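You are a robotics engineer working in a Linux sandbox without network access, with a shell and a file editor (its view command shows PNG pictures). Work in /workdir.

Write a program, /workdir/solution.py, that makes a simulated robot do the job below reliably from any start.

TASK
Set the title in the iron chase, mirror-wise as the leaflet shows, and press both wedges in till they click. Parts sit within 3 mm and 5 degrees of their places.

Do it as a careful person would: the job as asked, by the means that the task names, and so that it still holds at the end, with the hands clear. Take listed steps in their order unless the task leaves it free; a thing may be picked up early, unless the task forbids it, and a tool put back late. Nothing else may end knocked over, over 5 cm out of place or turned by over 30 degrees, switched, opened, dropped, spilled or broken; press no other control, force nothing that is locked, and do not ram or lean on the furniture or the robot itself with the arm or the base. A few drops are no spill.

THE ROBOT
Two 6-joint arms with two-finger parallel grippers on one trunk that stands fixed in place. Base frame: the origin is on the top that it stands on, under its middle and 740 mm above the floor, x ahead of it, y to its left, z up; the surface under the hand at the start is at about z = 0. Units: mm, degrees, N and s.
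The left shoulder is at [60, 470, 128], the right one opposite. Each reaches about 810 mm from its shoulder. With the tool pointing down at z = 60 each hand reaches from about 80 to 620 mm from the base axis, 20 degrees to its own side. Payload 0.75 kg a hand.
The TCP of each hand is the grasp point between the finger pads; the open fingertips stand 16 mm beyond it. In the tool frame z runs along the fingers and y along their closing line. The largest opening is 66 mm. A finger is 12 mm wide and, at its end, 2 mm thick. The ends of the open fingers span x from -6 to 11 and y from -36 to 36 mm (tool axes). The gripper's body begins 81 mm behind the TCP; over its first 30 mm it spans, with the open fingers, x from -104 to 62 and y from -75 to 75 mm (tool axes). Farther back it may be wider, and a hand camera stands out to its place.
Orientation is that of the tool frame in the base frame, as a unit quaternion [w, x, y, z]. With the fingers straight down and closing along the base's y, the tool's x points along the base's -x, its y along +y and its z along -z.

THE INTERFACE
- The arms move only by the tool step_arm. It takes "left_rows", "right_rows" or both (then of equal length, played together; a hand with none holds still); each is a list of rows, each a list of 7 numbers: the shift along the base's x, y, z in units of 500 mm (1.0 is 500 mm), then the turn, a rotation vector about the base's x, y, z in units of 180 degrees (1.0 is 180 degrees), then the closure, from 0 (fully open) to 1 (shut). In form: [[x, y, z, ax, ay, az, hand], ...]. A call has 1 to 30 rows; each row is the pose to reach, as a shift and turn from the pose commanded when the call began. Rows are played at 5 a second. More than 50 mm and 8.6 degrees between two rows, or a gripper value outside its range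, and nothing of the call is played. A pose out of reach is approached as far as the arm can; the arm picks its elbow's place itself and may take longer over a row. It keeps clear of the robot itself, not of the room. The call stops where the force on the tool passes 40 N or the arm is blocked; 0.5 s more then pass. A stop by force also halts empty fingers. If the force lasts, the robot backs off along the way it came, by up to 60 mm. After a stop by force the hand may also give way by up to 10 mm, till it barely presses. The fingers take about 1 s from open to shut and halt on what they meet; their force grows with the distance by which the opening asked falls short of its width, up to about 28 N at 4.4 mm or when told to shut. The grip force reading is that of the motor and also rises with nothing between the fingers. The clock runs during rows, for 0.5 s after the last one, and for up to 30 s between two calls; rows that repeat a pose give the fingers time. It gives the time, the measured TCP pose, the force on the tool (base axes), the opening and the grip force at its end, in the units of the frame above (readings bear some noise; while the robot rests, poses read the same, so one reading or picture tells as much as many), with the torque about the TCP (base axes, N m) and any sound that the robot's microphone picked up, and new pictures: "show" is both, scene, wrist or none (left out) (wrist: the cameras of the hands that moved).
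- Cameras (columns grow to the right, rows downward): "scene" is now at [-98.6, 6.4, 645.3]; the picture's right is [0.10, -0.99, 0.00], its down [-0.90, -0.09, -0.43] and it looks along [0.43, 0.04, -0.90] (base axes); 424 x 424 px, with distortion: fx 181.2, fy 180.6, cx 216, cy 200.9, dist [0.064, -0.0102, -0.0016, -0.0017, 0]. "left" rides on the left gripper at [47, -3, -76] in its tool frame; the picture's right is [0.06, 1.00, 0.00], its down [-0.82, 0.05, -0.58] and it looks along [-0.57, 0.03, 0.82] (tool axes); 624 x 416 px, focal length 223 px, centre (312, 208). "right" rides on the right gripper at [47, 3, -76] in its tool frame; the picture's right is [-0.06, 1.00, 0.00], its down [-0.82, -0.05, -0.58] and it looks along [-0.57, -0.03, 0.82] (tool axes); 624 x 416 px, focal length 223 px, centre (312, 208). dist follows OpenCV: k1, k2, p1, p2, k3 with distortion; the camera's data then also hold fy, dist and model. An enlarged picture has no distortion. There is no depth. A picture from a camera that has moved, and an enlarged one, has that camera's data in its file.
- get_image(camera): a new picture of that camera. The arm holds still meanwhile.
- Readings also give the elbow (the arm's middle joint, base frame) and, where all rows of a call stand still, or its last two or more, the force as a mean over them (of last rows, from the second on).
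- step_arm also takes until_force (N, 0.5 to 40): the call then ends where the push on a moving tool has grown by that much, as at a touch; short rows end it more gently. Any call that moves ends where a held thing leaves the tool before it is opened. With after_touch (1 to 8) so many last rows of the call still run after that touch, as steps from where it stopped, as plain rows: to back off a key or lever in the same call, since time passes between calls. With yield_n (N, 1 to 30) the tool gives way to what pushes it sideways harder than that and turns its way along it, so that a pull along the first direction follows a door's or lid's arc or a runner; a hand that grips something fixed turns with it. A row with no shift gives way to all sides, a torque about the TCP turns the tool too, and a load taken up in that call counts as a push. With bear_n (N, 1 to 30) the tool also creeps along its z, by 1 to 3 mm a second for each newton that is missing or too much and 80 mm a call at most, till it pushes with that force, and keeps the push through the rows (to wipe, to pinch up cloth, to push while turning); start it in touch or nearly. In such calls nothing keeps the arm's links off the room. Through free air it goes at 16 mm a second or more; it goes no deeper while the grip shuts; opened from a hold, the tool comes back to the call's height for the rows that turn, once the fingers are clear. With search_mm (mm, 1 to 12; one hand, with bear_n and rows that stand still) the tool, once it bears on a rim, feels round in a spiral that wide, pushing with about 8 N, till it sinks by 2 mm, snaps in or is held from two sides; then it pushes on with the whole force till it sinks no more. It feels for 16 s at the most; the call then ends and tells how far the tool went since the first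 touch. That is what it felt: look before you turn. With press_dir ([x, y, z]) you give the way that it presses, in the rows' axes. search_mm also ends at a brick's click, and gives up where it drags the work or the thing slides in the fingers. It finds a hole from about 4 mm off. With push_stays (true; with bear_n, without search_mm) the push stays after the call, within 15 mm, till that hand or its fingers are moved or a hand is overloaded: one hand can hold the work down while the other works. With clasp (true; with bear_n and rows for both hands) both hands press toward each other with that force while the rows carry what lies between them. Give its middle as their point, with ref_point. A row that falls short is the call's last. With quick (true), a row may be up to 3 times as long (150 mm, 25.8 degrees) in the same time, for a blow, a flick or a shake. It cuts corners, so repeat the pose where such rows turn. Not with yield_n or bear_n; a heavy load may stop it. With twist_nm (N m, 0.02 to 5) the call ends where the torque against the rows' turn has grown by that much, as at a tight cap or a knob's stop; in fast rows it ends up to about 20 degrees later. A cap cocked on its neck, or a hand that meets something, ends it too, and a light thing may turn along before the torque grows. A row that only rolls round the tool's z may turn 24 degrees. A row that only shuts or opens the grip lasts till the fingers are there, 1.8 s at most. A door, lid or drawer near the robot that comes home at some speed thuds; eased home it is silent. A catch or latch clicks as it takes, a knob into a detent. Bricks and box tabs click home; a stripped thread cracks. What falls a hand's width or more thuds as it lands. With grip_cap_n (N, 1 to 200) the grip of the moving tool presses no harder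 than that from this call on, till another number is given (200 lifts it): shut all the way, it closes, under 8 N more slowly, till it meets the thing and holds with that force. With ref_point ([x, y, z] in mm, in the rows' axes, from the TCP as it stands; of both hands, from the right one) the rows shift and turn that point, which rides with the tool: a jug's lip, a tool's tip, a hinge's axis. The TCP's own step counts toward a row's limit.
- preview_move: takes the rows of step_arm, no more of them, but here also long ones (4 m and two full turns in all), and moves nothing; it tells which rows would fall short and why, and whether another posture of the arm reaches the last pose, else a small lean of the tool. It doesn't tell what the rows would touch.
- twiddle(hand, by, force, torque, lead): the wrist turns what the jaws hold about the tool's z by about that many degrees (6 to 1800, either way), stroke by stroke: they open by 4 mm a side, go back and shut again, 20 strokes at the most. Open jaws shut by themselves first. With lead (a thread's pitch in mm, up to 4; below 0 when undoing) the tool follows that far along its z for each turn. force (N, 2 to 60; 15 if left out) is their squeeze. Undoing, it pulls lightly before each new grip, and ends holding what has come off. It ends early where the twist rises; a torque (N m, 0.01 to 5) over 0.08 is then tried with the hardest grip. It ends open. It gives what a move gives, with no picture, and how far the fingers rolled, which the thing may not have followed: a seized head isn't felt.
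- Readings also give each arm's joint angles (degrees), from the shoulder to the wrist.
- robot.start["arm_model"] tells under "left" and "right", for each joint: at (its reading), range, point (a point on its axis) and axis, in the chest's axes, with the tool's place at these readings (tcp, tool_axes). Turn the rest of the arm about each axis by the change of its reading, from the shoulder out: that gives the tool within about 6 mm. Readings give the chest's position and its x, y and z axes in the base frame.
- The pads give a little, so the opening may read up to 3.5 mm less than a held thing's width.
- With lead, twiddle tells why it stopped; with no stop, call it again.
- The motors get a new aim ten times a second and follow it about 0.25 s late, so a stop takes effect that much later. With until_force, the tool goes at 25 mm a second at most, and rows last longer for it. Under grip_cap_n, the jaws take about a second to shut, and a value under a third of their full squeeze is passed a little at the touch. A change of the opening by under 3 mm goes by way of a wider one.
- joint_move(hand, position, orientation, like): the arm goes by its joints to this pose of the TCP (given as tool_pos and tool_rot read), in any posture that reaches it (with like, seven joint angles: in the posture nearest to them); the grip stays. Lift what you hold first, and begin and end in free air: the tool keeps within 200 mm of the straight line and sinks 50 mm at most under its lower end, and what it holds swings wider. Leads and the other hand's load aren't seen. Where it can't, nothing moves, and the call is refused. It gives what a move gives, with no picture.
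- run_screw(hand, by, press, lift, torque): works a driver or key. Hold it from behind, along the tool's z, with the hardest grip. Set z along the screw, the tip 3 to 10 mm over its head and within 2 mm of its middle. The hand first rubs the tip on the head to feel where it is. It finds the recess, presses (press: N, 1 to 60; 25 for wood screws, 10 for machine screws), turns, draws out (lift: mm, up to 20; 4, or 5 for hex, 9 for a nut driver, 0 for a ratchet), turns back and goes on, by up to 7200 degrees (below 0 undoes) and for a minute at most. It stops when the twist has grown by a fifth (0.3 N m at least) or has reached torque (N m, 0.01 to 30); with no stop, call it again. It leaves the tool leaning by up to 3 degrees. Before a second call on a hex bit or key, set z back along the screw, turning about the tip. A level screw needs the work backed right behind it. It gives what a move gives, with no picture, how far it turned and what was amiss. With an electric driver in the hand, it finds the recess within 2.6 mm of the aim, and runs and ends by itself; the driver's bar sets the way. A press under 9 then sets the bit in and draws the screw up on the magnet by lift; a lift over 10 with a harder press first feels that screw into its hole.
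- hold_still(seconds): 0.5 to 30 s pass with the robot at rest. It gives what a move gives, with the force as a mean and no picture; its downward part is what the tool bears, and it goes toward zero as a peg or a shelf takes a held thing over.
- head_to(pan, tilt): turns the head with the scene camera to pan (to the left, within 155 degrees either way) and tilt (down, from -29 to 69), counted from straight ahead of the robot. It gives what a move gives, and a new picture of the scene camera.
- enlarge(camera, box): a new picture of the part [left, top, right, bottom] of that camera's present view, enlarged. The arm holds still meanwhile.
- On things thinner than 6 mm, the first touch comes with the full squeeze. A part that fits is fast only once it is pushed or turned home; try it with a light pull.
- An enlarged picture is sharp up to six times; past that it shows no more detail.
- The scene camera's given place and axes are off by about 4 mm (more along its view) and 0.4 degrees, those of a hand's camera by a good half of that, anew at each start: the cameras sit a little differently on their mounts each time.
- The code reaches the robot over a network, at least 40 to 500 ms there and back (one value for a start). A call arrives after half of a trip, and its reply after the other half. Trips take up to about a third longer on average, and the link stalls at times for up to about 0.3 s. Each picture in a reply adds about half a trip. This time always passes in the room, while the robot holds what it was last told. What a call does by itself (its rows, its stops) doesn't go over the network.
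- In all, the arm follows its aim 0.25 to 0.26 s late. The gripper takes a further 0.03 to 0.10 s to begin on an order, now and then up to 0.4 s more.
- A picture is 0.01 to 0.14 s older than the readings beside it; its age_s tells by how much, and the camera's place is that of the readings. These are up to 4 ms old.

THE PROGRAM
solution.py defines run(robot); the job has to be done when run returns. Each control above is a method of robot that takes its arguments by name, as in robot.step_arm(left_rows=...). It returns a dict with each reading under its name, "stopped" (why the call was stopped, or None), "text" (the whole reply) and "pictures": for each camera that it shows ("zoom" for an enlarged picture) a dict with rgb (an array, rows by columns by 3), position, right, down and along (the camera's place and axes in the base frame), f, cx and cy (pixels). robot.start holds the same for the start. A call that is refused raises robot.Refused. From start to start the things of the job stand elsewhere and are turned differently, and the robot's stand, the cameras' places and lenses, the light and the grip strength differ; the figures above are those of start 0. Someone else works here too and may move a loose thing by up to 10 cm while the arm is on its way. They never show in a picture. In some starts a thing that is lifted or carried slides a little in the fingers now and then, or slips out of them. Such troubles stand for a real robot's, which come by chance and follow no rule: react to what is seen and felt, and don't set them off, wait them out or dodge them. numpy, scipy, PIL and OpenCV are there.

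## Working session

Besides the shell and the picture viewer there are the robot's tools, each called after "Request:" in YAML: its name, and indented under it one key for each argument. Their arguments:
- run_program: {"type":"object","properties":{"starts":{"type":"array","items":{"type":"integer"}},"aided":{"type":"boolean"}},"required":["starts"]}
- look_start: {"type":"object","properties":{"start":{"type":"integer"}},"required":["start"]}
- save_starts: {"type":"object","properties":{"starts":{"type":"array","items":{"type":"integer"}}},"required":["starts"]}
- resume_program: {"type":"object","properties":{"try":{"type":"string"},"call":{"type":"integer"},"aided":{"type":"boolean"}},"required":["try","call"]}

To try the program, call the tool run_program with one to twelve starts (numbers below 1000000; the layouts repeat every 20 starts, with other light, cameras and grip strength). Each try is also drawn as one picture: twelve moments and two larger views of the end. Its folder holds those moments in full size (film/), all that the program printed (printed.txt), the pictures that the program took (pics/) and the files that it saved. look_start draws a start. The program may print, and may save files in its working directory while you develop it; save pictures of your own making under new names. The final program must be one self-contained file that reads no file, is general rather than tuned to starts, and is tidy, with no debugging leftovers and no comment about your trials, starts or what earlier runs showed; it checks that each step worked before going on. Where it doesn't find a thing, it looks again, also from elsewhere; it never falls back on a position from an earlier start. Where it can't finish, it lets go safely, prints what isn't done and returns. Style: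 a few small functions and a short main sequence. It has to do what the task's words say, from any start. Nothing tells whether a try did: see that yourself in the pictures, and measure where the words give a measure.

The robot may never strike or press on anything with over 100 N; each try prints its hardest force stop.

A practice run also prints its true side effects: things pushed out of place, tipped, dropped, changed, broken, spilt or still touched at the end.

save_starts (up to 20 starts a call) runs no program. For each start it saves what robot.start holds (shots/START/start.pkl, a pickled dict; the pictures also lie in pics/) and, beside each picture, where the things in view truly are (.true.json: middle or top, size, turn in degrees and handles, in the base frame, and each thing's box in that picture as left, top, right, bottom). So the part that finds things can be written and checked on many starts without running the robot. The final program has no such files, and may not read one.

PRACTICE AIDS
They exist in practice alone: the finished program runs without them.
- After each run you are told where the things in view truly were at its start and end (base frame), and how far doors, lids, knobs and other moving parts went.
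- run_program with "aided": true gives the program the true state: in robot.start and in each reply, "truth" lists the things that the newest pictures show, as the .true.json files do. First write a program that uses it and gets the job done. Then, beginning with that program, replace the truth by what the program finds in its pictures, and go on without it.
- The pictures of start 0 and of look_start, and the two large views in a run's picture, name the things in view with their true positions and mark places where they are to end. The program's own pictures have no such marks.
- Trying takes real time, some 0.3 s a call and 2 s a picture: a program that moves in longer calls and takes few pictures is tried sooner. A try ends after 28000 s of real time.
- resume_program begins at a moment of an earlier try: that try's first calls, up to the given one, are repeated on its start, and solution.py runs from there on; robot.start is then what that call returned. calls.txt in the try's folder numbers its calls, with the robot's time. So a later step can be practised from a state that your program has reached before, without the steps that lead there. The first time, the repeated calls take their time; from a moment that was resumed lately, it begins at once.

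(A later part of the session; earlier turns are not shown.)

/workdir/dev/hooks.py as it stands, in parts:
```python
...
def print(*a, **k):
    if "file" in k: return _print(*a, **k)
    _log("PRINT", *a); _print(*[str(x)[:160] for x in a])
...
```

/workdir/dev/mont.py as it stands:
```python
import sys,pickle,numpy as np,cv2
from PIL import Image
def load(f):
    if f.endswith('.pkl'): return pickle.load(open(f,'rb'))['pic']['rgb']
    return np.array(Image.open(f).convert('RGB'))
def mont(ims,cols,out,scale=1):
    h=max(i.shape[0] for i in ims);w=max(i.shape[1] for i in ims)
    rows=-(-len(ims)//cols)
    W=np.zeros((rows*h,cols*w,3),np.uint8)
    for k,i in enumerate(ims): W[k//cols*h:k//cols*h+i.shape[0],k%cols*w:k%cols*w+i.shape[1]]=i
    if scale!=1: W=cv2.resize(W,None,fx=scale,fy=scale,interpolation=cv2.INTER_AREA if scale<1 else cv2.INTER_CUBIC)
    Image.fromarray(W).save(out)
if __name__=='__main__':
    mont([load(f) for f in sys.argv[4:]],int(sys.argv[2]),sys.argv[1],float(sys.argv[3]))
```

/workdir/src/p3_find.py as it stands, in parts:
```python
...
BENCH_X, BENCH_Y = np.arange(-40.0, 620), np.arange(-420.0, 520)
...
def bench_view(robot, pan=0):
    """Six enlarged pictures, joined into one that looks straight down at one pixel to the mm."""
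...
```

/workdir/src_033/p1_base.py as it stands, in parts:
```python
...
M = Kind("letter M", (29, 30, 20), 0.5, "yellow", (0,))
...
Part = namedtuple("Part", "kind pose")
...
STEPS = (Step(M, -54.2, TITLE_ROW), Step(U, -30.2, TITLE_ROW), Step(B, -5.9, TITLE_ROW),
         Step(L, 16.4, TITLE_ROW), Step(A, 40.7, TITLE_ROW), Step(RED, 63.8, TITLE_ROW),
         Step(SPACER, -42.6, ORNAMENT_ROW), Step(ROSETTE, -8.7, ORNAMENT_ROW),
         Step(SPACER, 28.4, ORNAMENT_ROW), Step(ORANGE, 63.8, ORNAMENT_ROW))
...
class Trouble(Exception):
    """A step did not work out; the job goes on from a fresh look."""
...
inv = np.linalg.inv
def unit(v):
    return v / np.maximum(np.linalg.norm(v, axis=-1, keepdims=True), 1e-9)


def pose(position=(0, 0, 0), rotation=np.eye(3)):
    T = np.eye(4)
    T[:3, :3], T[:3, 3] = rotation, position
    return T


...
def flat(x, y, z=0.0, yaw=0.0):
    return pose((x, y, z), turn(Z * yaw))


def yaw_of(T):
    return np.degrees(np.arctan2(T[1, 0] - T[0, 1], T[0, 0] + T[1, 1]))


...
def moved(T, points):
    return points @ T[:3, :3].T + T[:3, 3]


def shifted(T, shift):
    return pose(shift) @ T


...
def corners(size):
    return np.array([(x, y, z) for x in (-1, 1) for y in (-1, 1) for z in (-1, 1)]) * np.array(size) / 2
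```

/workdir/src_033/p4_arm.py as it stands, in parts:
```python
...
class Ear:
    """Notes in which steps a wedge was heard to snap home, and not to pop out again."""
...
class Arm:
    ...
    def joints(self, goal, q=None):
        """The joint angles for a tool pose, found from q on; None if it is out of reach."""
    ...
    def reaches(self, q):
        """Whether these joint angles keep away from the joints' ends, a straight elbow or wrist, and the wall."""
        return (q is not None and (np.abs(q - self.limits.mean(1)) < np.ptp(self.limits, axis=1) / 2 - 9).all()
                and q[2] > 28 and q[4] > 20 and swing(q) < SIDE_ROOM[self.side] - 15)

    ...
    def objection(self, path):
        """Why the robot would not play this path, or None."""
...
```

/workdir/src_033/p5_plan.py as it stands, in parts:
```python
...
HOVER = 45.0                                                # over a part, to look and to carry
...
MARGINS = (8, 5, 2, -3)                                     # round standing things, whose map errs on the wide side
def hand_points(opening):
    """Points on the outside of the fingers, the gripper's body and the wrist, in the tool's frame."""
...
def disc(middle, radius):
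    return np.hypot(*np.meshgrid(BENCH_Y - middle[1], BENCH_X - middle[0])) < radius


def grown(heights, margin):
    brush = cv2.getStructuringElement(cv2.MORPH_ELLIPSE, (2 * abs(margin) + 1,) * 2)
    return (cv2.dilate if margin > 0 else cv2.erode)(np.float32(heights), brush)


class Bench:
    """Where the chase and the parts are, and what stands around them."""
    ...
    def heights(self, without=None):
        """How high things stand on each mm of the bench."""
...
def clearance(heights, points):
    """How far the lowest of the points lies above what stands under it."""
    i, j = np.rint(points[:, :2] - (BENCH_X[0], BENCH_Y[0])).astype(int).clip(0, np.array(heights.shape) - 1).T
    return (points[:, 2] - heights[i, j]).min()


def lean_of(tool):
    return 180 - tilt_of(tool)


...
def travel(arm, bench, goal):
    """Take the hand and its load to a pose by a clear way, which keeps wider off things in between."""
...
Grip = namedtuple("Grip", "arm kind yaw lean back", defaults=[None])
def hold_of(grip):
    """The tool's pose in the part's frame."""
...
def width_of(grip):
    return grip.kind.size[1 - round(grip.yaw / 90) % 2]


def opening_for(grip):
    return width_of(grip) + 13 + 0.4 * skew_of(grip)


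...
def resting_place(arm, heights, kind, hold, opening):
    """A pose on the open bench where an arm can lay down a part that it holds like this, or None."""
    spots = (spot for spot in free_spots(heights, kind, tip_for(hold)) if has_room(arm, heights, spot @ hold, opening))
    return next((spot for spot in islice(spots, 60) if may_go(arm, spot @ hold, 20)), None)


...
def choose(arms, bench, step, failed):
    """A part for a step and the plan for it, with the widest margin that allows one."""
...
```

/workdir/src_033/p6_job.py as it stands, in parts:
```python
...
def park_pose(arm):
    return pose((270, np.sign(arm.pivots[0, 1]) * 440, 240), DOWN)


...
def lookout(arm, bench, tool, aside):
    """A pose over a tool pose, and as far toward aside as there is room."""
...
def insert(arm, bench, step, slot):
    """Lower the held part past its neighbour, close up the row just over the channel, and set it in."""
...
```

View /workdir/pics/m.png

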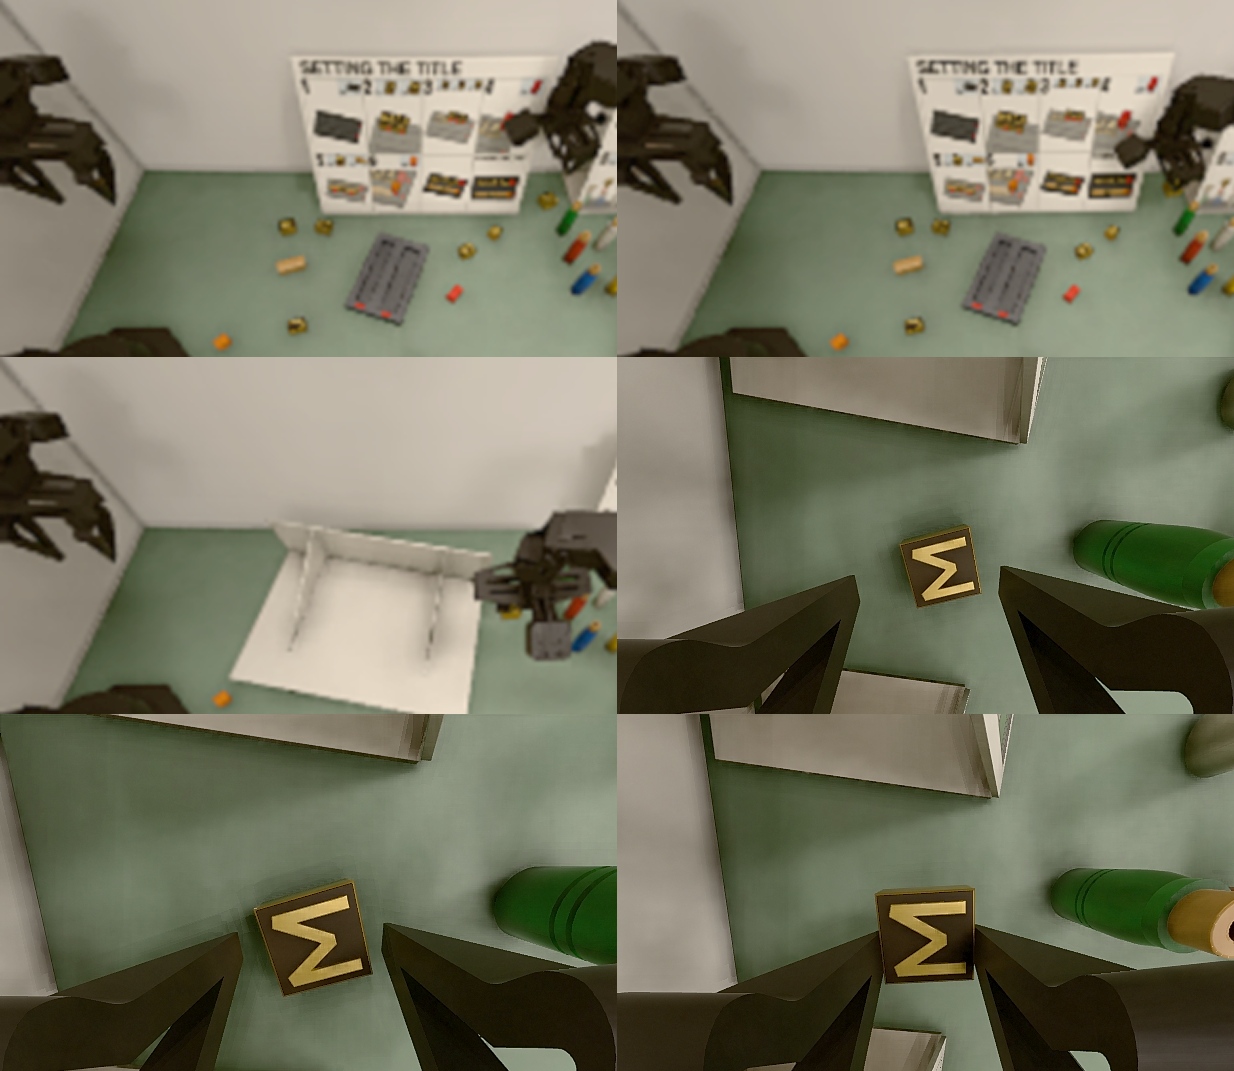

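```bash
cd /workdir && python3 - <<'EOF'
import json,glob
for s in (9,0,1,16):
  for f in glob.glob(f'shots/{s}/pics/*.true.json'):
    for t in json.load(open(f))['things']:
        if 'leaflet' in t['name'] or 'green' in t['name']: print(s,f[-22:],t)
EOF
cat runs/033_start209/pics/009_zoom.json; echo; cat runs/033_start209/pics/008_scene.json; echo; cat runs/033_start209/pics/054_zoom.json; ls dev
```

```text
9 cs/000_scene.true.json {'name': 'title leaflet', 'centre': [482.0, -29.0, 147.0], 'size': [420.0, 121.0, 295.0], 'yaw': -90.0, 'tilt': 0, 'foot_top_z': [0.0, 295.0], 'box': [206, 128, 320, 204]}
9 cs/000_scene.true.json {'name': 'green handle', 'centre': [375.0, -325.0, 45.0], 'size': [24.0, 24.0, 90.0], 'yaw': -90.0, 'tilt': 0, 'foot_top_z': [0.0, 90.0], 'box': [306, 204, 321, 218]}
9 cs/000_right.true.json {'name': 'title leaflet', 'centre': [482.0, -29.0, 147.0], 'size': [420.0, 121.0, 295.0], 'yaw': -90.0, 'tilt': 0, 'foot_top_z': [0.0, 295.0], 'box': [89, 202, 512, 416]}
9 cs/000_right.true.json {'name': 'green handle', 'centre': [375.0, -325.0, 45.0], 'size': [24.0, 24.0, 90.0], 'yaw': -90.0, 'tilt': 0, 'foot_top_z': [0.0, 90.0], 'box': [14, 165, 100, 210]}
9 ics/000_left.true.json {'name': 'title leaflet', 'centre': [482.0, -29.0, 147.0], 'size': [420.0, 121.0, 295.0], 'yaw': -90.0, 'tilt': 0, 'foot_top_z': [0.0, 295.0], 'box': [0, 144, 234, 330]}
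9 ics/000_left.true.json {'name': 'green handle', 'centre': [375.0, -325.0, 45.0], 'size': [24.0, 24.0, 90.0], 'yaw': -90.0, 'tilt': 0, 'foot_top_z': [0.0, 90.0]}
0 cs/000_scene.true.json {'name': 'title leaflet', 'centre': [476.0, 41.0, 147.0], 'size': [420.0, 121.0, 295.0], 'yaw': -90.0, 'tilt': 0, 'foot_top_z': [0.0, 295.0], 'box': [160, 71, 286, 162]}
0 cs/000_scene.true.json {'name': 'green handle', 'centre': [375.0, -275.0, 45.0], 'size': [24.0, 24.0, 90.0], 'yaw': -90.0, 'tilt': 0, 'foot_top_z': [0.0, 90.0], 'box': [289, 157, 303, 174]}
0 cs/000_right.true.json {'name': 'title leaflet', 'centre': [476.0, 41.0, 147.0], 'size': [420.0, 121.0, 295.0], 'yaw': -90.0, 'tilt': 0, 'foot_top_z': [0.0, 295.0], 'box': [144, 157, 594, 416]}
0 cs/000_right.true.json {'name': 'green handle', 'centre': [375.0, -275.0, 45.0], 'size': [24.0, 24.0, 90.0], 'yaw': -90.0, 'tilt': 0, 'foot_top_z': [0.0, 90.0], 'box': [75, 114, 156, 154]}
0 ics/000_left.true.json {'name': 'title leaflet', 'centre': [476.0, 41.0, 147.0], 'size': [420.0, 121.0, 295.0], 'yaw': -90.0, 'tilt': 0, 'foot_top_z': [0.0, 295.0], 'box': [0, 154, 359, 416]}
0 ics/000_left.true.json {'name': 'green handle', 'centre': [375.0, -275.0, 45.0], 'size': [24.0, 24.0, 90.0], 'yaw': -90.0, 'tilt': 0, 'foot_top_z': [0.0, 90.0]}
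1 cs/000_scene.true.json {'name': 'title leaflet', 'centre': [445.0, 70.0, 147.0], 'size': [420.0, 121.0, 295.0], 'yaw': -91.0, 'tilt': 0, 'foot_top_z': [0.0, 295.0], 'box': [114, 35, 272, 144]}
1 cs/000_scene.true.json {'name': 'green handle', 'centre': [375.0, -325.0, 45.0], 'size': [24.0, 24.0, 90.0], 'yaw': -90.0, 'tilt': 0, 'foot_top_z': [0.0, 90.0], 'box': [307, 127, 324, 148]}
1 cs/000_right.true.json {'name': 'title leaflet', 'centre': [445.0, 70.0, 147.0], 'size': [420.0, 121.0, 295.0], 'yaw': -91.0, 'tilt': 0, 'foot_top_z': [0.0, 295.0], 'box': [193, 158, 624, 416]}
1 cs/000_right.true.json {'name': 'green handle', 'centre': [375.0, -325.0, 45.0], 'size': [24.0, 24.0, 90.0], 'yaw': -90.0, 'tilt': 0, 'foot_top_z': [0.0, 90.0], 'box': [86, 164, 148, 207]}
1 ics/000_left.true.json {'name': 'title leaflet', 'centre': [445.0, 70.0, 147.0], 'size': [420.0, 121.0, 295.0], 'yaw': -91.0, 'tilt': 0, 'foot_top_z': [0.0, 295.0], 'box': [0, 143, 366, 381]}
1 ics/000_left.true.json {'name': 'green handle', 'centre': [375.0, -325.0, 45.0], 'size': [24.0, 24.0, 90.0], 'yaw': -90.0, 'tilt': 0, 'foot_top_z': [0.0, 90.0]}
16 cs/000_scene.true.json {'name': 'title leaflet', 'centre': [425.0, 43.0, 147.0], 'size': [420.0, 121.0, 295.0], 'yaw': -90.0, 'tilt': 0, 'foot_top_z': [0.0, 295.0], 'box': [135, 39, 308, 149]}
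16 cs/000_scene.true.json {'name': 'green handle', 'centre': [325.0, -275.0, 45.0], 'size': [24.0, 24.0, 90.0], 'yaw': -90.0, 'tilt': 0, 'foot_top_z': [0.0, 90.0], 'box': [302, 144, 320, 164]}
16 cs/000_right.true.json {'name': 'title leaflet', 'centre': [425.0, 43.0, 147.0], 'size': [420.0, 121.0, 295.0], 'yaw': -90.0, 'tilt': 0, 'foot_top_z': [0.0, 295.0], 'box': [99, 161, 624, 416]}
16 cs/000_right.true.json {'name': 'green handle', 'centre': [325.0, -275.0, 45.0], 'size': [24.0, 24.0, 90.0], 'yaw': -90.0, 'tilt': 0, 'foot_top_z': [0.0, 90.0], 'box': [15, 127, 108, 175]}
16 ics/000_left.true.json {'name': 'title leaflet', 'centre': [425.0, 43.0, 147.0], 'size': [420.0, 121.0, 295.0], 'yaw': -90.0, 'tilt': 0, 'foot_top_z': [0.0, 295.0], 'box': [0, 100, 326, 416]}
16 ics/000_left.true.json {'name': 'green handle', 'centre': [325.0, -275.0, 45.0], 'size': [24.0, 24.0, 90.0], 'yaw': -90.0, 'tilt': 0, 'foot_top_z': [0.0, 90.0]}
{"position": [-92.7, -0.0, 650.5], "right": [0.0004, -1.0, 0.0], "down": [-0.866, -0.0003, -0.5001], "along": [0.5001, 0.0002, -0.866], "f": 851.5, "cx": 640.6, "cy": 319.8, "age_s": 0.03}
{"position": [-92.7, -0.0, 650.5], "right": [0.0005, -1.0, 0.0], "down": [-0.866, -0.0004, -0.5001], "along": [0.5001, 0.0002, -0.866], "f": 188.8, "cx": 216.0, "cy": 200.9, "fy": 188.3, "dist": [0.064, -0.0102, -0.0016, -0.0017, 0], "model": "radial", "age_s": 0.029}
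{"position": [145.4, -76.2, 160.0], "right": [0.651, -0.7568, 0.0573], "down": [-0.7089, -0.5793, 0.4023], "along": [-0.2712, -0.3025, -0.9137], "f": 305.6, "cx": 312.0, "cy": 284.6, "age_s": 0.031}a1.py
b1.py
b10.py
b2.py
b3.py
b4.py
b5.py
b6.py
b7.py
b8.py
b9.py
c1.pkl
c1.py
c2.py
c3.py
c4.py
e1.py
e2.py
ed.py
exp_drop.py
exp_inject.py
exp_press.py
explib.py
f1.py
f2.py
fm.py
fv.py
g1.py
g2.py
h1.py
hooks.py
hp.py
hv.py
kin.py
lib.py
m1.py
m2.py
m3.py
mont.py
p1.py
p2.py
p3.py
p3d.py
p4.py
p5.py
p6.py
pn.py
poses.pkl
s1.py
s2.py
s3.py
s4.py
s5.py
s6.py
st.py
sv.py
t1.py
t2.py
t3.py
t4.py
t5.py
tr.sh
z1.py
z2.py
z3.py
zm.py
```

```bash
cd /workdir && export OMP_NUM_THREADS=1 OPENBLAS_NUM_THREADS=1 && cat > dev/pv.py <<'EOF'
"""helpers: survey from a run's saved pics"""
from lib import *
class PicRobot:
    def __init__(s,d,n=0):
        fs=sorted(glob.glob(d+'/pics/*.json'));i=[k for k,f in enumerate(fs) if f.endswith('_scene.json') and '/000_' not in f][n];s.fs=fs[i:];s.i=0
    def pic(s):
        f=s.fs[s.i];s.i+=1;p=json.load(open(f));p['rgb']=np.array(Image.open(f[:-4]+'png').convert('RGB'));return p
    def head_to(s,**k): return dict(pictures=dict(scene=s.pic()))
    def enlarge(s,**k): return dict(pictures=dict(zoom=s.pic()))
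class R:
    start=None
    class Refused(Exception): pass
    def preview_move(**k): return dict(text='ok')
PATHS=[]
def _f(self,path,touching=False):
    if self.objection(path): raise Trouble('objection')
    q=self.q;PATHS.append((self,[self.tool]+path,self.opening))
    for T in path: q=self.joints(T,q)
    self.q=q;self.command=self.tool
Arm.follow=_f;Arm.anchor=lambda self:setattr(self,'command',self.tool)
def arms_for(s):
    R.start=pickle.load(open(f'shots/{s%20}/start.pkl','rb'));arms=[Arm(R,x,Ear()) for x in('left','right')]
    for a in arms: a.q=a.joints(park_pose(a))
    return arms
EOF
cat > dev/q1.py <<'EOF'
from pv import *
b=Bench(bench_view(PicRobot('runs/033_start209')));arms=arms_for(9)
part,g,sl,sp=choose(arms,b,STEPS[0],Counter());a=g.arm
print(g.yaw,g.lean,b.margin,part.pose[:3,3],sp[:3,3])
row=b.standing[int(500-BENCH_X[0])];print('leaflet y edges',BENCH_Y[np.flatnonzero(np.abs(np.diff(row))>50)],'foot',BENCH_X[300+(b.standing[300:,400]>0).argmax()],'wall',BENCH_X[(b.standing[:,100:]==400).all(1).argmax()])
a.opening=opening_for(g);h=hold_of(g);travel(a,b,shifted(part.pose@h,Z*HOVER));b.loose=[p for p in b.loose if p is not part]
a.load=Part(part.kind,inv(h));a.opening=width_of(g)
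travel(a,b,lookout(a,b,sp@h,-40*(sp@h)[:3,0]*(1,1,0)))
lo,hi=np.array([421.5,-239,0]),np.array([542.5,181,295])
def dist(P):
    n=unit(np.array([-295,0,121.]));front=(P-lo)@n
    d=np.stack([np.maximum(front,0),np.maximum(lo[1]-P[:,1],0),np.maximum(P[:,2]-295,0)],1)
    return np.linalg.norm(d,axis=1)
for arm,path,op in PATHS:
    print('path')
    for T in path:
        P=moved(T,hand_points(op));d=dist(P);k=d.argmin()
        print(T[:3,3],'yaw %.0f lean %.0f'%(np.degrees(np.arctan2(-T[1,0],-T[0,0])),lean_of(T)),'nearest %.0f'%d[k],hand_points(op)[k],P[k],'q',arm.joints(T).round())
EOF
python3 dev/q1.py
```

```text
168 12 2 [ 456.65 -307.79   10.  ] [160. -60.  10.]
leaflet y edges [-356. -241.  188.] foot 430.0 wall 554.0
path
[ 270. -440.  240.] yaw -0 lean 0 nearest 251 [-104.   24.  -98.] [ 374. -416.  338.] q [  8. -28. 114.   0.  94.   8.]
[ 279.76 -432.68  233.82] yaw 5 lean 1 nearest 231 [-104.   24.  -98.] [ 380.97 -398.18  331.6 ] q [ 10. -26. 114.  -1.  92.   5.]
[ 289.52 -425.36  227.64] yaw 11 lean 1 nearest 212 [-104.   24.  -98.] [ 387.09 -380.64  324.99] q [ 12. -24. 114.  -1.  90.   2.]
[ 299.28 -418.05  221.46] yaw 16 lean 2 nearest 195 [-104.   24.  -98.] [ 392.37 -363.47  318.16] q [ 14. -22. 113.  -2.  89.  -2.]
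[ 309.04 -410.73  215.28] yaw 21 lean 3 nearest 178 [-104.   24.  -98.] [ 396.87 -346.74  311.14] q [ 15. -19. 112.  -3.  87.  -6.]
[ 318.8  -403.41  209.1 ] yaw 26 lean 3 nearest 163 [-104.   24.  -98.] [ 400.61 -330.54  303.93] q [ 17. -17. 112.  -3.  86.  -9.]
[ 328.56 -396.09  202.92] yaw 32 lean 4 nearest 150 [-104.   24.  -98.] [ 403.66 -314.92  296.55] q [ 18. -15. 111.  -4.  85. -13.]
[ 338.32 -388.77  196.74] yaw 37 lean 4 nearest 137 [-104.    0.  -98.] [ 420.45 -319.09  290.66] q [ 19. -12. 110.  -4.  84. -17.]
[ 348.08 -381.45  190.56] yaw 42 lean 5 nearest 123 [-104.  -24.  -98.] [ 440.05 -321.15  284.91] q [ 20. -10. 108.  -5.  83. -21.]
[ 357.84 -374.13  184.38] yaw 47 lean 6 nearest 107 [-104.  -24.  -98.] [ 444.49 -304.51  277.34] q [ 21.  -7. 107.  -6.  82. -25.]
[ 367.6  -366.82  178.2 ] yaw 52 lean 6 nearest 92 [-104.  -24.  -98.] [ 448.18 -288.41  269.62] q [ 22.  -5. 106.  -6.  81. -29.]
[ 377.36 -359.5   172.02] yaw 58 lean 7 nearest 79 [-104.  -24.  -98.] [ 451.18 -272.91  261.75] q [ 23.  -2. 104.  -7.  80. -33.]
[ 387.12 -352.18  165.84] yaw 63 lean 8 nearest 69 [-104.  -24.  -98.] [ 453.54 -258.07  253.75] q [ 24.   0. 102.  -7.  80. -38.]
[ 396.89 -344.86  159.66] yaw 68 lean 8 nearest 62 [-104.  -24.  -98.] [ 455.32 -243.95  245.67] q [ 25.   3. 100.  -8.  79. -42.]
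[ 406.65 -337.54  153.48] yaw 73 lean 9 nearest 58 [-104.  -24.  -98.] [ 456.6  -230.59  237.52] q [ 26.   5.  98.  -9.  79. -46.]
[ 416.41 -330.22  147.3 ] yaw 79 lean 9 nearest 54 [-104.  -24.  -98.] [ 457.43 -218.05  229.33] q [ 26.   8.  96.  -9.  79. -51.]
[ 426.17 -322.91  141.12] yaw 84 lean 10 nearest 50 [-104.  -24.  -98.] [ 457.9  -206.34  221.13] q [ 27.  10.  94. -10.  79. -55.]
[ 435.93 -315.59  134.94] yaw 89 lean 11 nearest 36 [ -24.  -75. -100.] [ 508.01 -274.1   231.29] q [ 27.  13.  92. -10.  79. -60.]
[ 445.69 -308.27  128.76] yaw 95 lean 11 nearest 20 [ -24.  -75. -100.] [ 515.12 -259.07  223.41] q [ 28.  16.  89. -11.  79. -64.]
[ 455.45 -300.95  122.58] yaw 100 lean 12 nearest 5 [ -24.  -75. -100.] [ 521.62 -244.33  215.41] q [ 28.  18.  86. -12.  79. -69.]
[ 455.45 -300.95  122.58] yaw 100 lean 12 nearest 5 [ -24.  -75. -100.] [ 521.62 -244.33  215.41] q [ 28.  18.  86. -12.  79. -69.]
[ 455.45 -300.95  105.91] yaw 100 lean 12 nearest 5 [ -24.  -75. -100.] [ 521.62 -244.33  198.74] q [ 28.  19.  88. -12.  77. -68.]
[ 455.45 -300.95   89.25] yaw 100 lean 12 nearest 5 [ -24.  -75. -100.] [ 521.62 -244.33  182.07] q [ 28.  20.  90. -12.  74. -68.]
[ 455.45 -300.95   72.58] yaw 100 lean 12 nearest 5 [ -24.  -75. -100.] [ 521.62 -244.33  165.41] q [ 28.  21.  92. -12.  71. -67.]
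[ 455.45 -300.95   72.58] yaw 100 lean 12 nearest 5 [ -24.  -75. -100.] [ 521.62 -244.33  165.41] q [ 28.  21.  92. -12.  71. -67.]
path
[ 455.45 -300.95   72.58] yaw 100 lean 12 nearest 5 [ -24.  -75. -100.] [ 521.62 -244.33  165.41] q [ 28.  21.  92. -12.  71. -67.]
[ 455.45 -300.95   92.58] yaw 100 lean 12 nearest 5 [ -24.  -75. -100.] [ 521.62 -244.33  185.41] q [ 28.  20.  90. -12.  74. -68.]
[ 455.45 -300.95  112.58] yaw 100 lean 12 nearest 5 [ -24.  -75. -100.] [ 521.62 -244.33  205.41] q [ 28.  19.  88. -12.  78. -69.]
[ 455.45 -300.95  132.58] yaw 100 lean 12 nearest 5 [ -24.  -75. -100.] [ 521.62 -244.33  225.41] q [ 28.  18.  85. -12.  81. -69.]
[ 455.45 -300.95  152.58] yaw 100 lean 12 nearest 5 [ -24.  -75. -100.] [ 521.62 -244.33  245.41] q [ 28.  17.  82. -11.  85. -70.]
[ 455.45 -300.95  152.58] yaw 100 lean 12 nearest 5 [ -24.  -75. -100.] [ 521.62 -244.33  245.41] q [ 28.  17.  82. -11.  85. -70.]
[ 436.77 -286.5   152.58] yaw 104 lean 12 nearest 10 [-24. -75. -72.] [ 500.24 -231.05  218.02] q [ 31.  15.  86. -12.  83. -71.]
[ 418.09 -272.05  152.58] yaw 108 lean 12 nearest 26 [  0. -75. -72.] [ 484.79 -234.64  223.01] q [ 35.  13.  89. -12.  82. -72.]
[ 399.41 -257.6   152.58] yaw 112 lean 12 nearest 40 [ 24. -75. -72.] [ 472.13 -237.39  228.  ] q [ 38.  11.  91. -12.  81. -72.]
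[ 380.73 -243.15  152.58] yaw 116 lean 12 nearest 58 [ 24. -75. -72.] [ 451.87 -217.92  228.  ] q [ 41.  10.  93. -12.  81. -73.]
[ 362.05 -228.7   152.58] yaw 120 lean 12 nearest 77 [ 24. -75. -72.] [ 431.26 -198.57  228.  ] q [ 45.   8.  95. -12.  80. -73.]
[ 343.37 -214.25  152.58] yaw 124 lean 12 nearest 97 [ 24. -75. -72.] [ 410.31 -179.36  228.  ] q [ 48.   7.  96. -12.  80. -73.]
[ 324.69 -199.8   152.58] yaw 128 lean 12 nearest 117 [ 24. -75. -72.] [ 389.03 -160.33  228.  ] q [ 52.   7.  97. -12.  79. -74.]
[ 306.01 -185.35  152.58] yaw 132 lean 12 nearest 137 [ 24. -75. -72.] [ 367.44 -141.49  228.  ] q [ 55.   6.  98. -12.  79. -74.]
[ 287.33 -170.9   152.58] yaw 136 lean 12 nearest 157 [ 24. -75. -72.] [ 345.55 -122.86  228.  ] q [ 59.   6.  98. -12.  79. -74.]
[ 268.65 -156.45  152.58] yaw 140 lean 12 nearest 175 [  9.5 -17.   16. ] [ 289.25 -151.54  138.91] q [ 63.   6.  98. -12.  79. -75.]
[ 249.97 -142.    152.58] yaw 144 lean 12 nearest 193 [  9.5 -17.   16. ] [ 270.18 -135.67  138.91] q [ 66.   7.  97. -12.  79. -75.]
[ 231.29 -127.55  152.58] yaw 148 lean 12 nearest 210 [  9.5 -17.   16. ] [ 251.   -119.82  138.91] q [ 70.   7.  96. -12.  79. -76.]
[ 212.62 -113.1   152.58] yaw 152 lean 12 nearest 228 [  9.5 -17.   16. ] [ 231.74 -104.02  138.91] q [ 73.   8.  95. -12.  79. -77.]
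[193.94 -98.65 152.58] yaw 156 lean 12 nearest 246 [  9.5 -17.   16. ] [212.38 -88.25 138.91] q [ 76.   9.  93. -12.  80. -77.]
[175.26 -84.2  152.58] yaw 160 lean 12 nearest 264 [  9.5 -17.   16. ] [192.93 -72.54 138.91] q [ 79.  11.  92. -12.  80. -78.]
[156.58 -69.75 152.58] yaw 164 lean 12 nearest 282 [  9.5 -17.   16. ] [173.39 -56.89 138.91] q [ 82.  12.  89. -12.  80. -80.]
[137.9  -55.3  152.58] yaw 168 lean 12 nearest 300 [  9.5 -17.   16. ] [153.78 -41.3  138.91] q [ 85.  14.  87. -12.  81. -81.]
[137.9  -55.3  152.58] yaw 168 lean 12 nearest 300 [  9.5 -17.   16. ] [153.78 -41.3  138.91] q [ 85.  14.  87. -12.  81. -81.]
[137.9  -55.3  132.58] yaw 168 lean 12 nearest 293 [  9.5 -17.   16. ] [153.78 -41.3  118.91] q [ 85.  15.  90. -12.  77. -80.]
[137.9  -55.3  112.58] yaw 168 lean 12 nearest 285 [  9.5 -17.   16. ] [153.78 -41.3   98.91] q [ 85.  16.  92. -12.  74. -79.]
[137.9  -55.3   92.58] yaw 168 lean 12 nearest 278 [  9.5 -17.   16. ] [153.78 -41.3   78.91] q [ 85.  17.  94. -13.  71. -79.]
[137.9  -55.3   72.58] yaw 168 lean 12 nearest 270 [  9.5 -17.   16. ] [153.78 -41.3   58.91] q [ 85.  19.  96. -13.  67. -78.]
[137.9  -55.3   72.58] yaw 168 lean 12 nearest 270 [  9.5 -17.   16. ] [153.78 -41.3   58.91] q [ 85.  19.  96. -13.  67. -78.]
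```

```bash
cd /workdir && export OMP_NUM_THREADS=1 OPENBLAS_NUM_THREADS=1 && cat > dev/q2.py <<'EOF'
from pv import *
b=Bench(bench_view(PicRobot('runs/033_start209')));arms=arms_for(9)
part=[p for p in b.loose if p.kind is M][0];a=arms[1]
def wedge(P,x0,y0,y1):
    n=unit(np.array([-295,0,121.]));front=(P-(x0,0,0))@n
    return np.linalg.norm(np.stack([np.maximum(front,0),np.maximum(np.maximum(y0-P[:,1],P[:,1]-y1),0),np.maximum(P[:,2]-295,0)],1),axis=1)
def cyl(P,x,y): return np.hypot(np.maximum(np.hypot(P[:,0]-x,P[:,1]-y)-12,0),np.maximum(P[:,2]-90,0))
T=flat(449,-307,10,-68);out=[]
for yaw in range(0,360,6):
    for lean in range(-36,37,6):
        g=Grip(a,M,yaw,lean)
        if not all(a.reaches(a.joints(shifted(T@hold_of(g),Z*l))) for l in (0,55)): continue
        P=moved(T@hold_of(g),hand_points(opening_for(g)))
        d=[wedge(P,421.5,-239,181).min(),wedge(P,421.5,-780,-360).min(),cyl(P,375,-325).min(),(545-P[:,0]).min()]
        out.append((min(d),yaw,lean,np.round(d)))
for o in sorted(out,key=lambda o:-o[0])[:14]:
    g=Grip(a,M,o[1],o[2]);r=[]
    for b.margin in MARGINS:
        h=b.heights(without=part);H=hand_points(opening_for(g));P=moved(part.pose@hold_of(g),H)
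        c=[clearance(h,P[i:i+1]) for i in range(len(P))];k=np.argmin(c);r.append('%.0f'%c[k])
    print(o[1:],r,H[k],P[k])
print(b.standing[int(355+40):int(460+40):6,int(-360+420):int(-290+420):4].astype(int))
EOF
python3 dev/q2.py
```

```text
(330, 0, array([ 7.,  7.,  5., 19.])) ['-34', '-26', '-14', '4'] [-24. -75. -72.] [ 378.7 -323.6   99.5]
(240, 18, array([12.,  7.,  5., 63.])) ['-35', '-35', '-24', '-7'] [-24.   37.5 -72. ] [ 397.85 -337.4    88.25]
(258, 18, array([22.,  5., 10., 63.])) ['-37', '-30', '-23', '3'] [-104.    0.  -98.] [ 320.53 -331.79   88.25]
(168, 12, array([ 5., 14., 13., 22.])) ['-125', '-115', '8', '8'] [ 24.  75. -72.] [ 383.06 -322.35  103.  ]
(330, 6, array([17.,  4.,  7., 20.])) ['-158', '-151', '-143', '-28'] [-21.5 -51.5 -42. ] [ 401.41 -330.86   67.21]
(180, 6, array([ 4.,  4.,  9., 22.])) ['-121', '-89', '-15', '4'] [  0.  75. -72.] [ 382.51 -324.5    99.29]
(252, 18, array([20.,  4.,  9., 64.])) ['-35', '-24', '-24', '11'] [ -4.5 -24.6  16. ] [ 446.59 -283.84   10.58]
(246, 18, array([17.,  4.,  8., 64.])) ['-35', '-35', '-24', '-2'] [-104.   24.  -98.] [ 317.67 -326.95   88.25]
(252, 12, array([17.,  3., 18., 53.])) ['-48', '-39', '-31', '11'] [ -4.5 -24.6  16. ] [ 446.94 -283.81   11.  ]
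(324, 0, array([ 6.,  9.,  3., 18.])) ['-148', '-138', '4', '12'] [ -4.5 -28.7  16. ] [ 427.11 -307.64   11.5 ]
(168, 6, array([10.,  3., 11., 20.])) ['-40', '-32', '-25', '7'] [ 24.   62.5 -72. ] [ 397.12 -330.06  101.8 ]
(258, 24, array([26.,  6.,  3., 74.])) ['-39', '-29', '-21', '-16'] [-104.    0.  -98.] [ 313.02 -333.12   73.75]
(174, 6, array([10.,  2.,  9., 21.])) ['-50', '-42', '-35', '7'] [ 24.   62.5 -72. ] [ 399.77 -336.16  101.8 ]
(318, 0, array([ 6.,  2.,  5., 18.])) ['-138', '-131', '-123', '12'] [ -4.5 -29.9  16. ] [ 426.16 -304.14   11.5 ]
[[40 40 40 30  0  0  0  0  0  0  0  0  0  0  0  0  0  0]
 [35 35 10  0  0  0  0  0  0  0  0  0  0  0  0  0  0  0]
 [25  0  0  0  0  0  0  0 95 95 95  0  0  0  0  0  0  0]
 [ 0  0  0  0  0  0 50 95 95 95 95 95  0  0  0  0  0  0]
 [ 0  0  0  0  0 45 95 95 95 95 95 95 95  0  0  0  0  0]
 [ 0  0  0  0 40 95 95 95 95 95 95 70 35  0  0  0  0  0]
 [ 0  0  0 30 95 95 95 95 95 95 95 25  0  0  0  0  0  0]
 [ 0 10 35 95 95 95 95 95 95 60 20 20  0  0  0  0  0  0]
 [ 5 40 40 40 40 40 95 95 50 10 10  0  0  0  0  0  0  0]
 [40 40 40 40 40 40 40 45  5  5  0  0  0  0  0  0  0  0]
 [40 40 40 40 40 40 35  0  0  0  0  0  0  0  0  0  0  0]
 [40 40 40 40 40 40  0  0  0  0  0  0  0  0  0  0  0  0]
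 [40 40 40 40 20  0  0  0  0  0  0  0  0  0  0  0  0  0]
 [ 9  9  0  0  0  0  0  0  0  0  0  0  0  0  0  0  0  0]
 [24 24  0  0  0  0  0  0  0  0  0  0  0  0  0  0  0  0]
 [39 39  0  0  0  0  0  0  0  0  0  0  0  0  0  0  0  0]
 [53 53  0  0  0  0  0  0  0  0  0  0  0  0  0  0  0  0]
 [68 68  0  0  0  0  0  0  0  0  0  0  0  0  0  0  0  0]]
```

```bash
cd /workdir && export OMP_NUM_THREADS=1 OPENBLAS_NUM_THREADS=1 && cat > dev/q3.py <<'EOF'
from pv import *
b=Bench(bench_view(PicRobot('runs/033_start209')));arms=arms_for(9)
part,g,sl,sp=choose(arms,b,STEPS[0],Counter());a=g.arm
a.opening=opening_for(g);h=hold_of(g);travel(a,b,shifted(part.pose@h,Z*HOVER));b.loose=[p for p in b.loose if p is not part]
a.load=Part(part.kind,inv(h));a.opening=width_of(g)
travel(a,b,lookout(a,b,sp@h,-40*(sp@h)[:3,0]*(1,1,0)))
b.standing[disc(sp[:2,3],50)]+=30
spot=resting_place(a,b.heights(),M,inv(a.load.pose),a.opening+9);print(spot[:3,3],yaw_of(spot))
tool=spot@h;goal=lookout(a,b,tool,-40*tool[:3,0]*(1,1,0));print(a.tool[:3,3],goal[:3,3],a.q,a.joints(goal))
near=b.heights();far=grown(near,14);pts=np.vstack([hand_points(a.opening),moved(a.load.pose,corners(M.size))])
print([clearance(m,moved(T,pts)) for T in (a.tool,goal) for m in (near,far)])
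try: travel(a,b,goal);print('ok')
except Trouble as e: print(e)
EOF
python3 dev/q3.py; cat runs/033_start203/calls.txt | grep -n -i -E "joint_move|head_to" | head; cat runs/033_start203/printed.txt
```

```text
[120.  60.  10.] 0.0
[137.9  -55.3   72.58] [74.94 69.58 72.58] [ 85.04  18.66  96.04 -12.98  67.33 -77.78] [ 92.74  43.89  52.82 -11.67  86.47 -74.26]
[np.float64(14.999999999999957), np.float64(-253.1832626174189), np.float64(45.0), np.float64(-261.98216497107705)]
ok
1:1 1.4 s joint_move
2:2 2.8 s joint_move
7:7 12.7 s head_to
124:124 171.0 s joint_move
128:128 178.5 s head_to
199:199 326.4 s head_to
550:550 813.4 s head_to
Looking again: the letter B is not seen in the fingers
Looking again: the right arm was stopped
The title is set, and both wedges have clicked.
```

```bash
cd /workdir && python3 - <<'EOF'
import sys,glob;sys.path.insert(0,'dev')
from mont import mont
import numpy as np,cv2
from PIL import Image
ims=[]
for s in (203,206,208):
    C=[l.split() for l in open(f'runs/033_start{s}/calls.txt')]
    j=[i for i,c in enumerate(C) if c[3]=='joint_move' and i>3][0]
    print(s,[' '.join(c[:2]+c[3:]) for c in C[j-9:j+2]])
    fs=sorted(glob.glob(f'runs/033_start{s}/pics/*_zoom.png'));n=sum(c[3]=='enlarge' for c in C[:j])
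    for f in fs[n-3:n]:
        im=((np.array(Image.open(f).convert('RGB'))/255.)**.7*255).astype(np.uint8);cv2.putText(im,f'{s} {f[-12:-9]}',(5,25),0,.9,(255,255,0),2);ims.append(im)
mont(ims,3,'pics/m.png',.65)
EOF
```

```text
203 ['115 160.6 enlarge', '116 162.8 step_arm', '117 163.3 preview_move', '118 165.6 step_arm', '119 166.0 enlarge', '120 167.4 preview_move', '121 168.1 preview_move', '122 168.7 preview_move', '123 169.8 step_arm', '124 171.0 joint_move', '125 171.6 preview_move']
206 ['365 472.7 step_arm', '366 473.0 enlarge', '367 474.8 step_arm', '368 475.1 preview_move', '369 477.1 step_arm', '370 477.4 enlarge', '371 478.0 preview_move', '372 478.3 preview_move', '373 479.4 step_arm', '374 480.4 joint_move', '375 481.0 preview_move']
208 ['187 267.5 preview_move', '188 268.9 step_arm', '189 270.5 step_arm', '190 270.9 preview_move', '191 273.1 step_arm', '192 273.6 enlarge', '193 274.5 preview_move', '194 275.0 preview_move', '195 276.2 step_arm', '196 277.4 joint_move', '197 278.0 preview_move']
```

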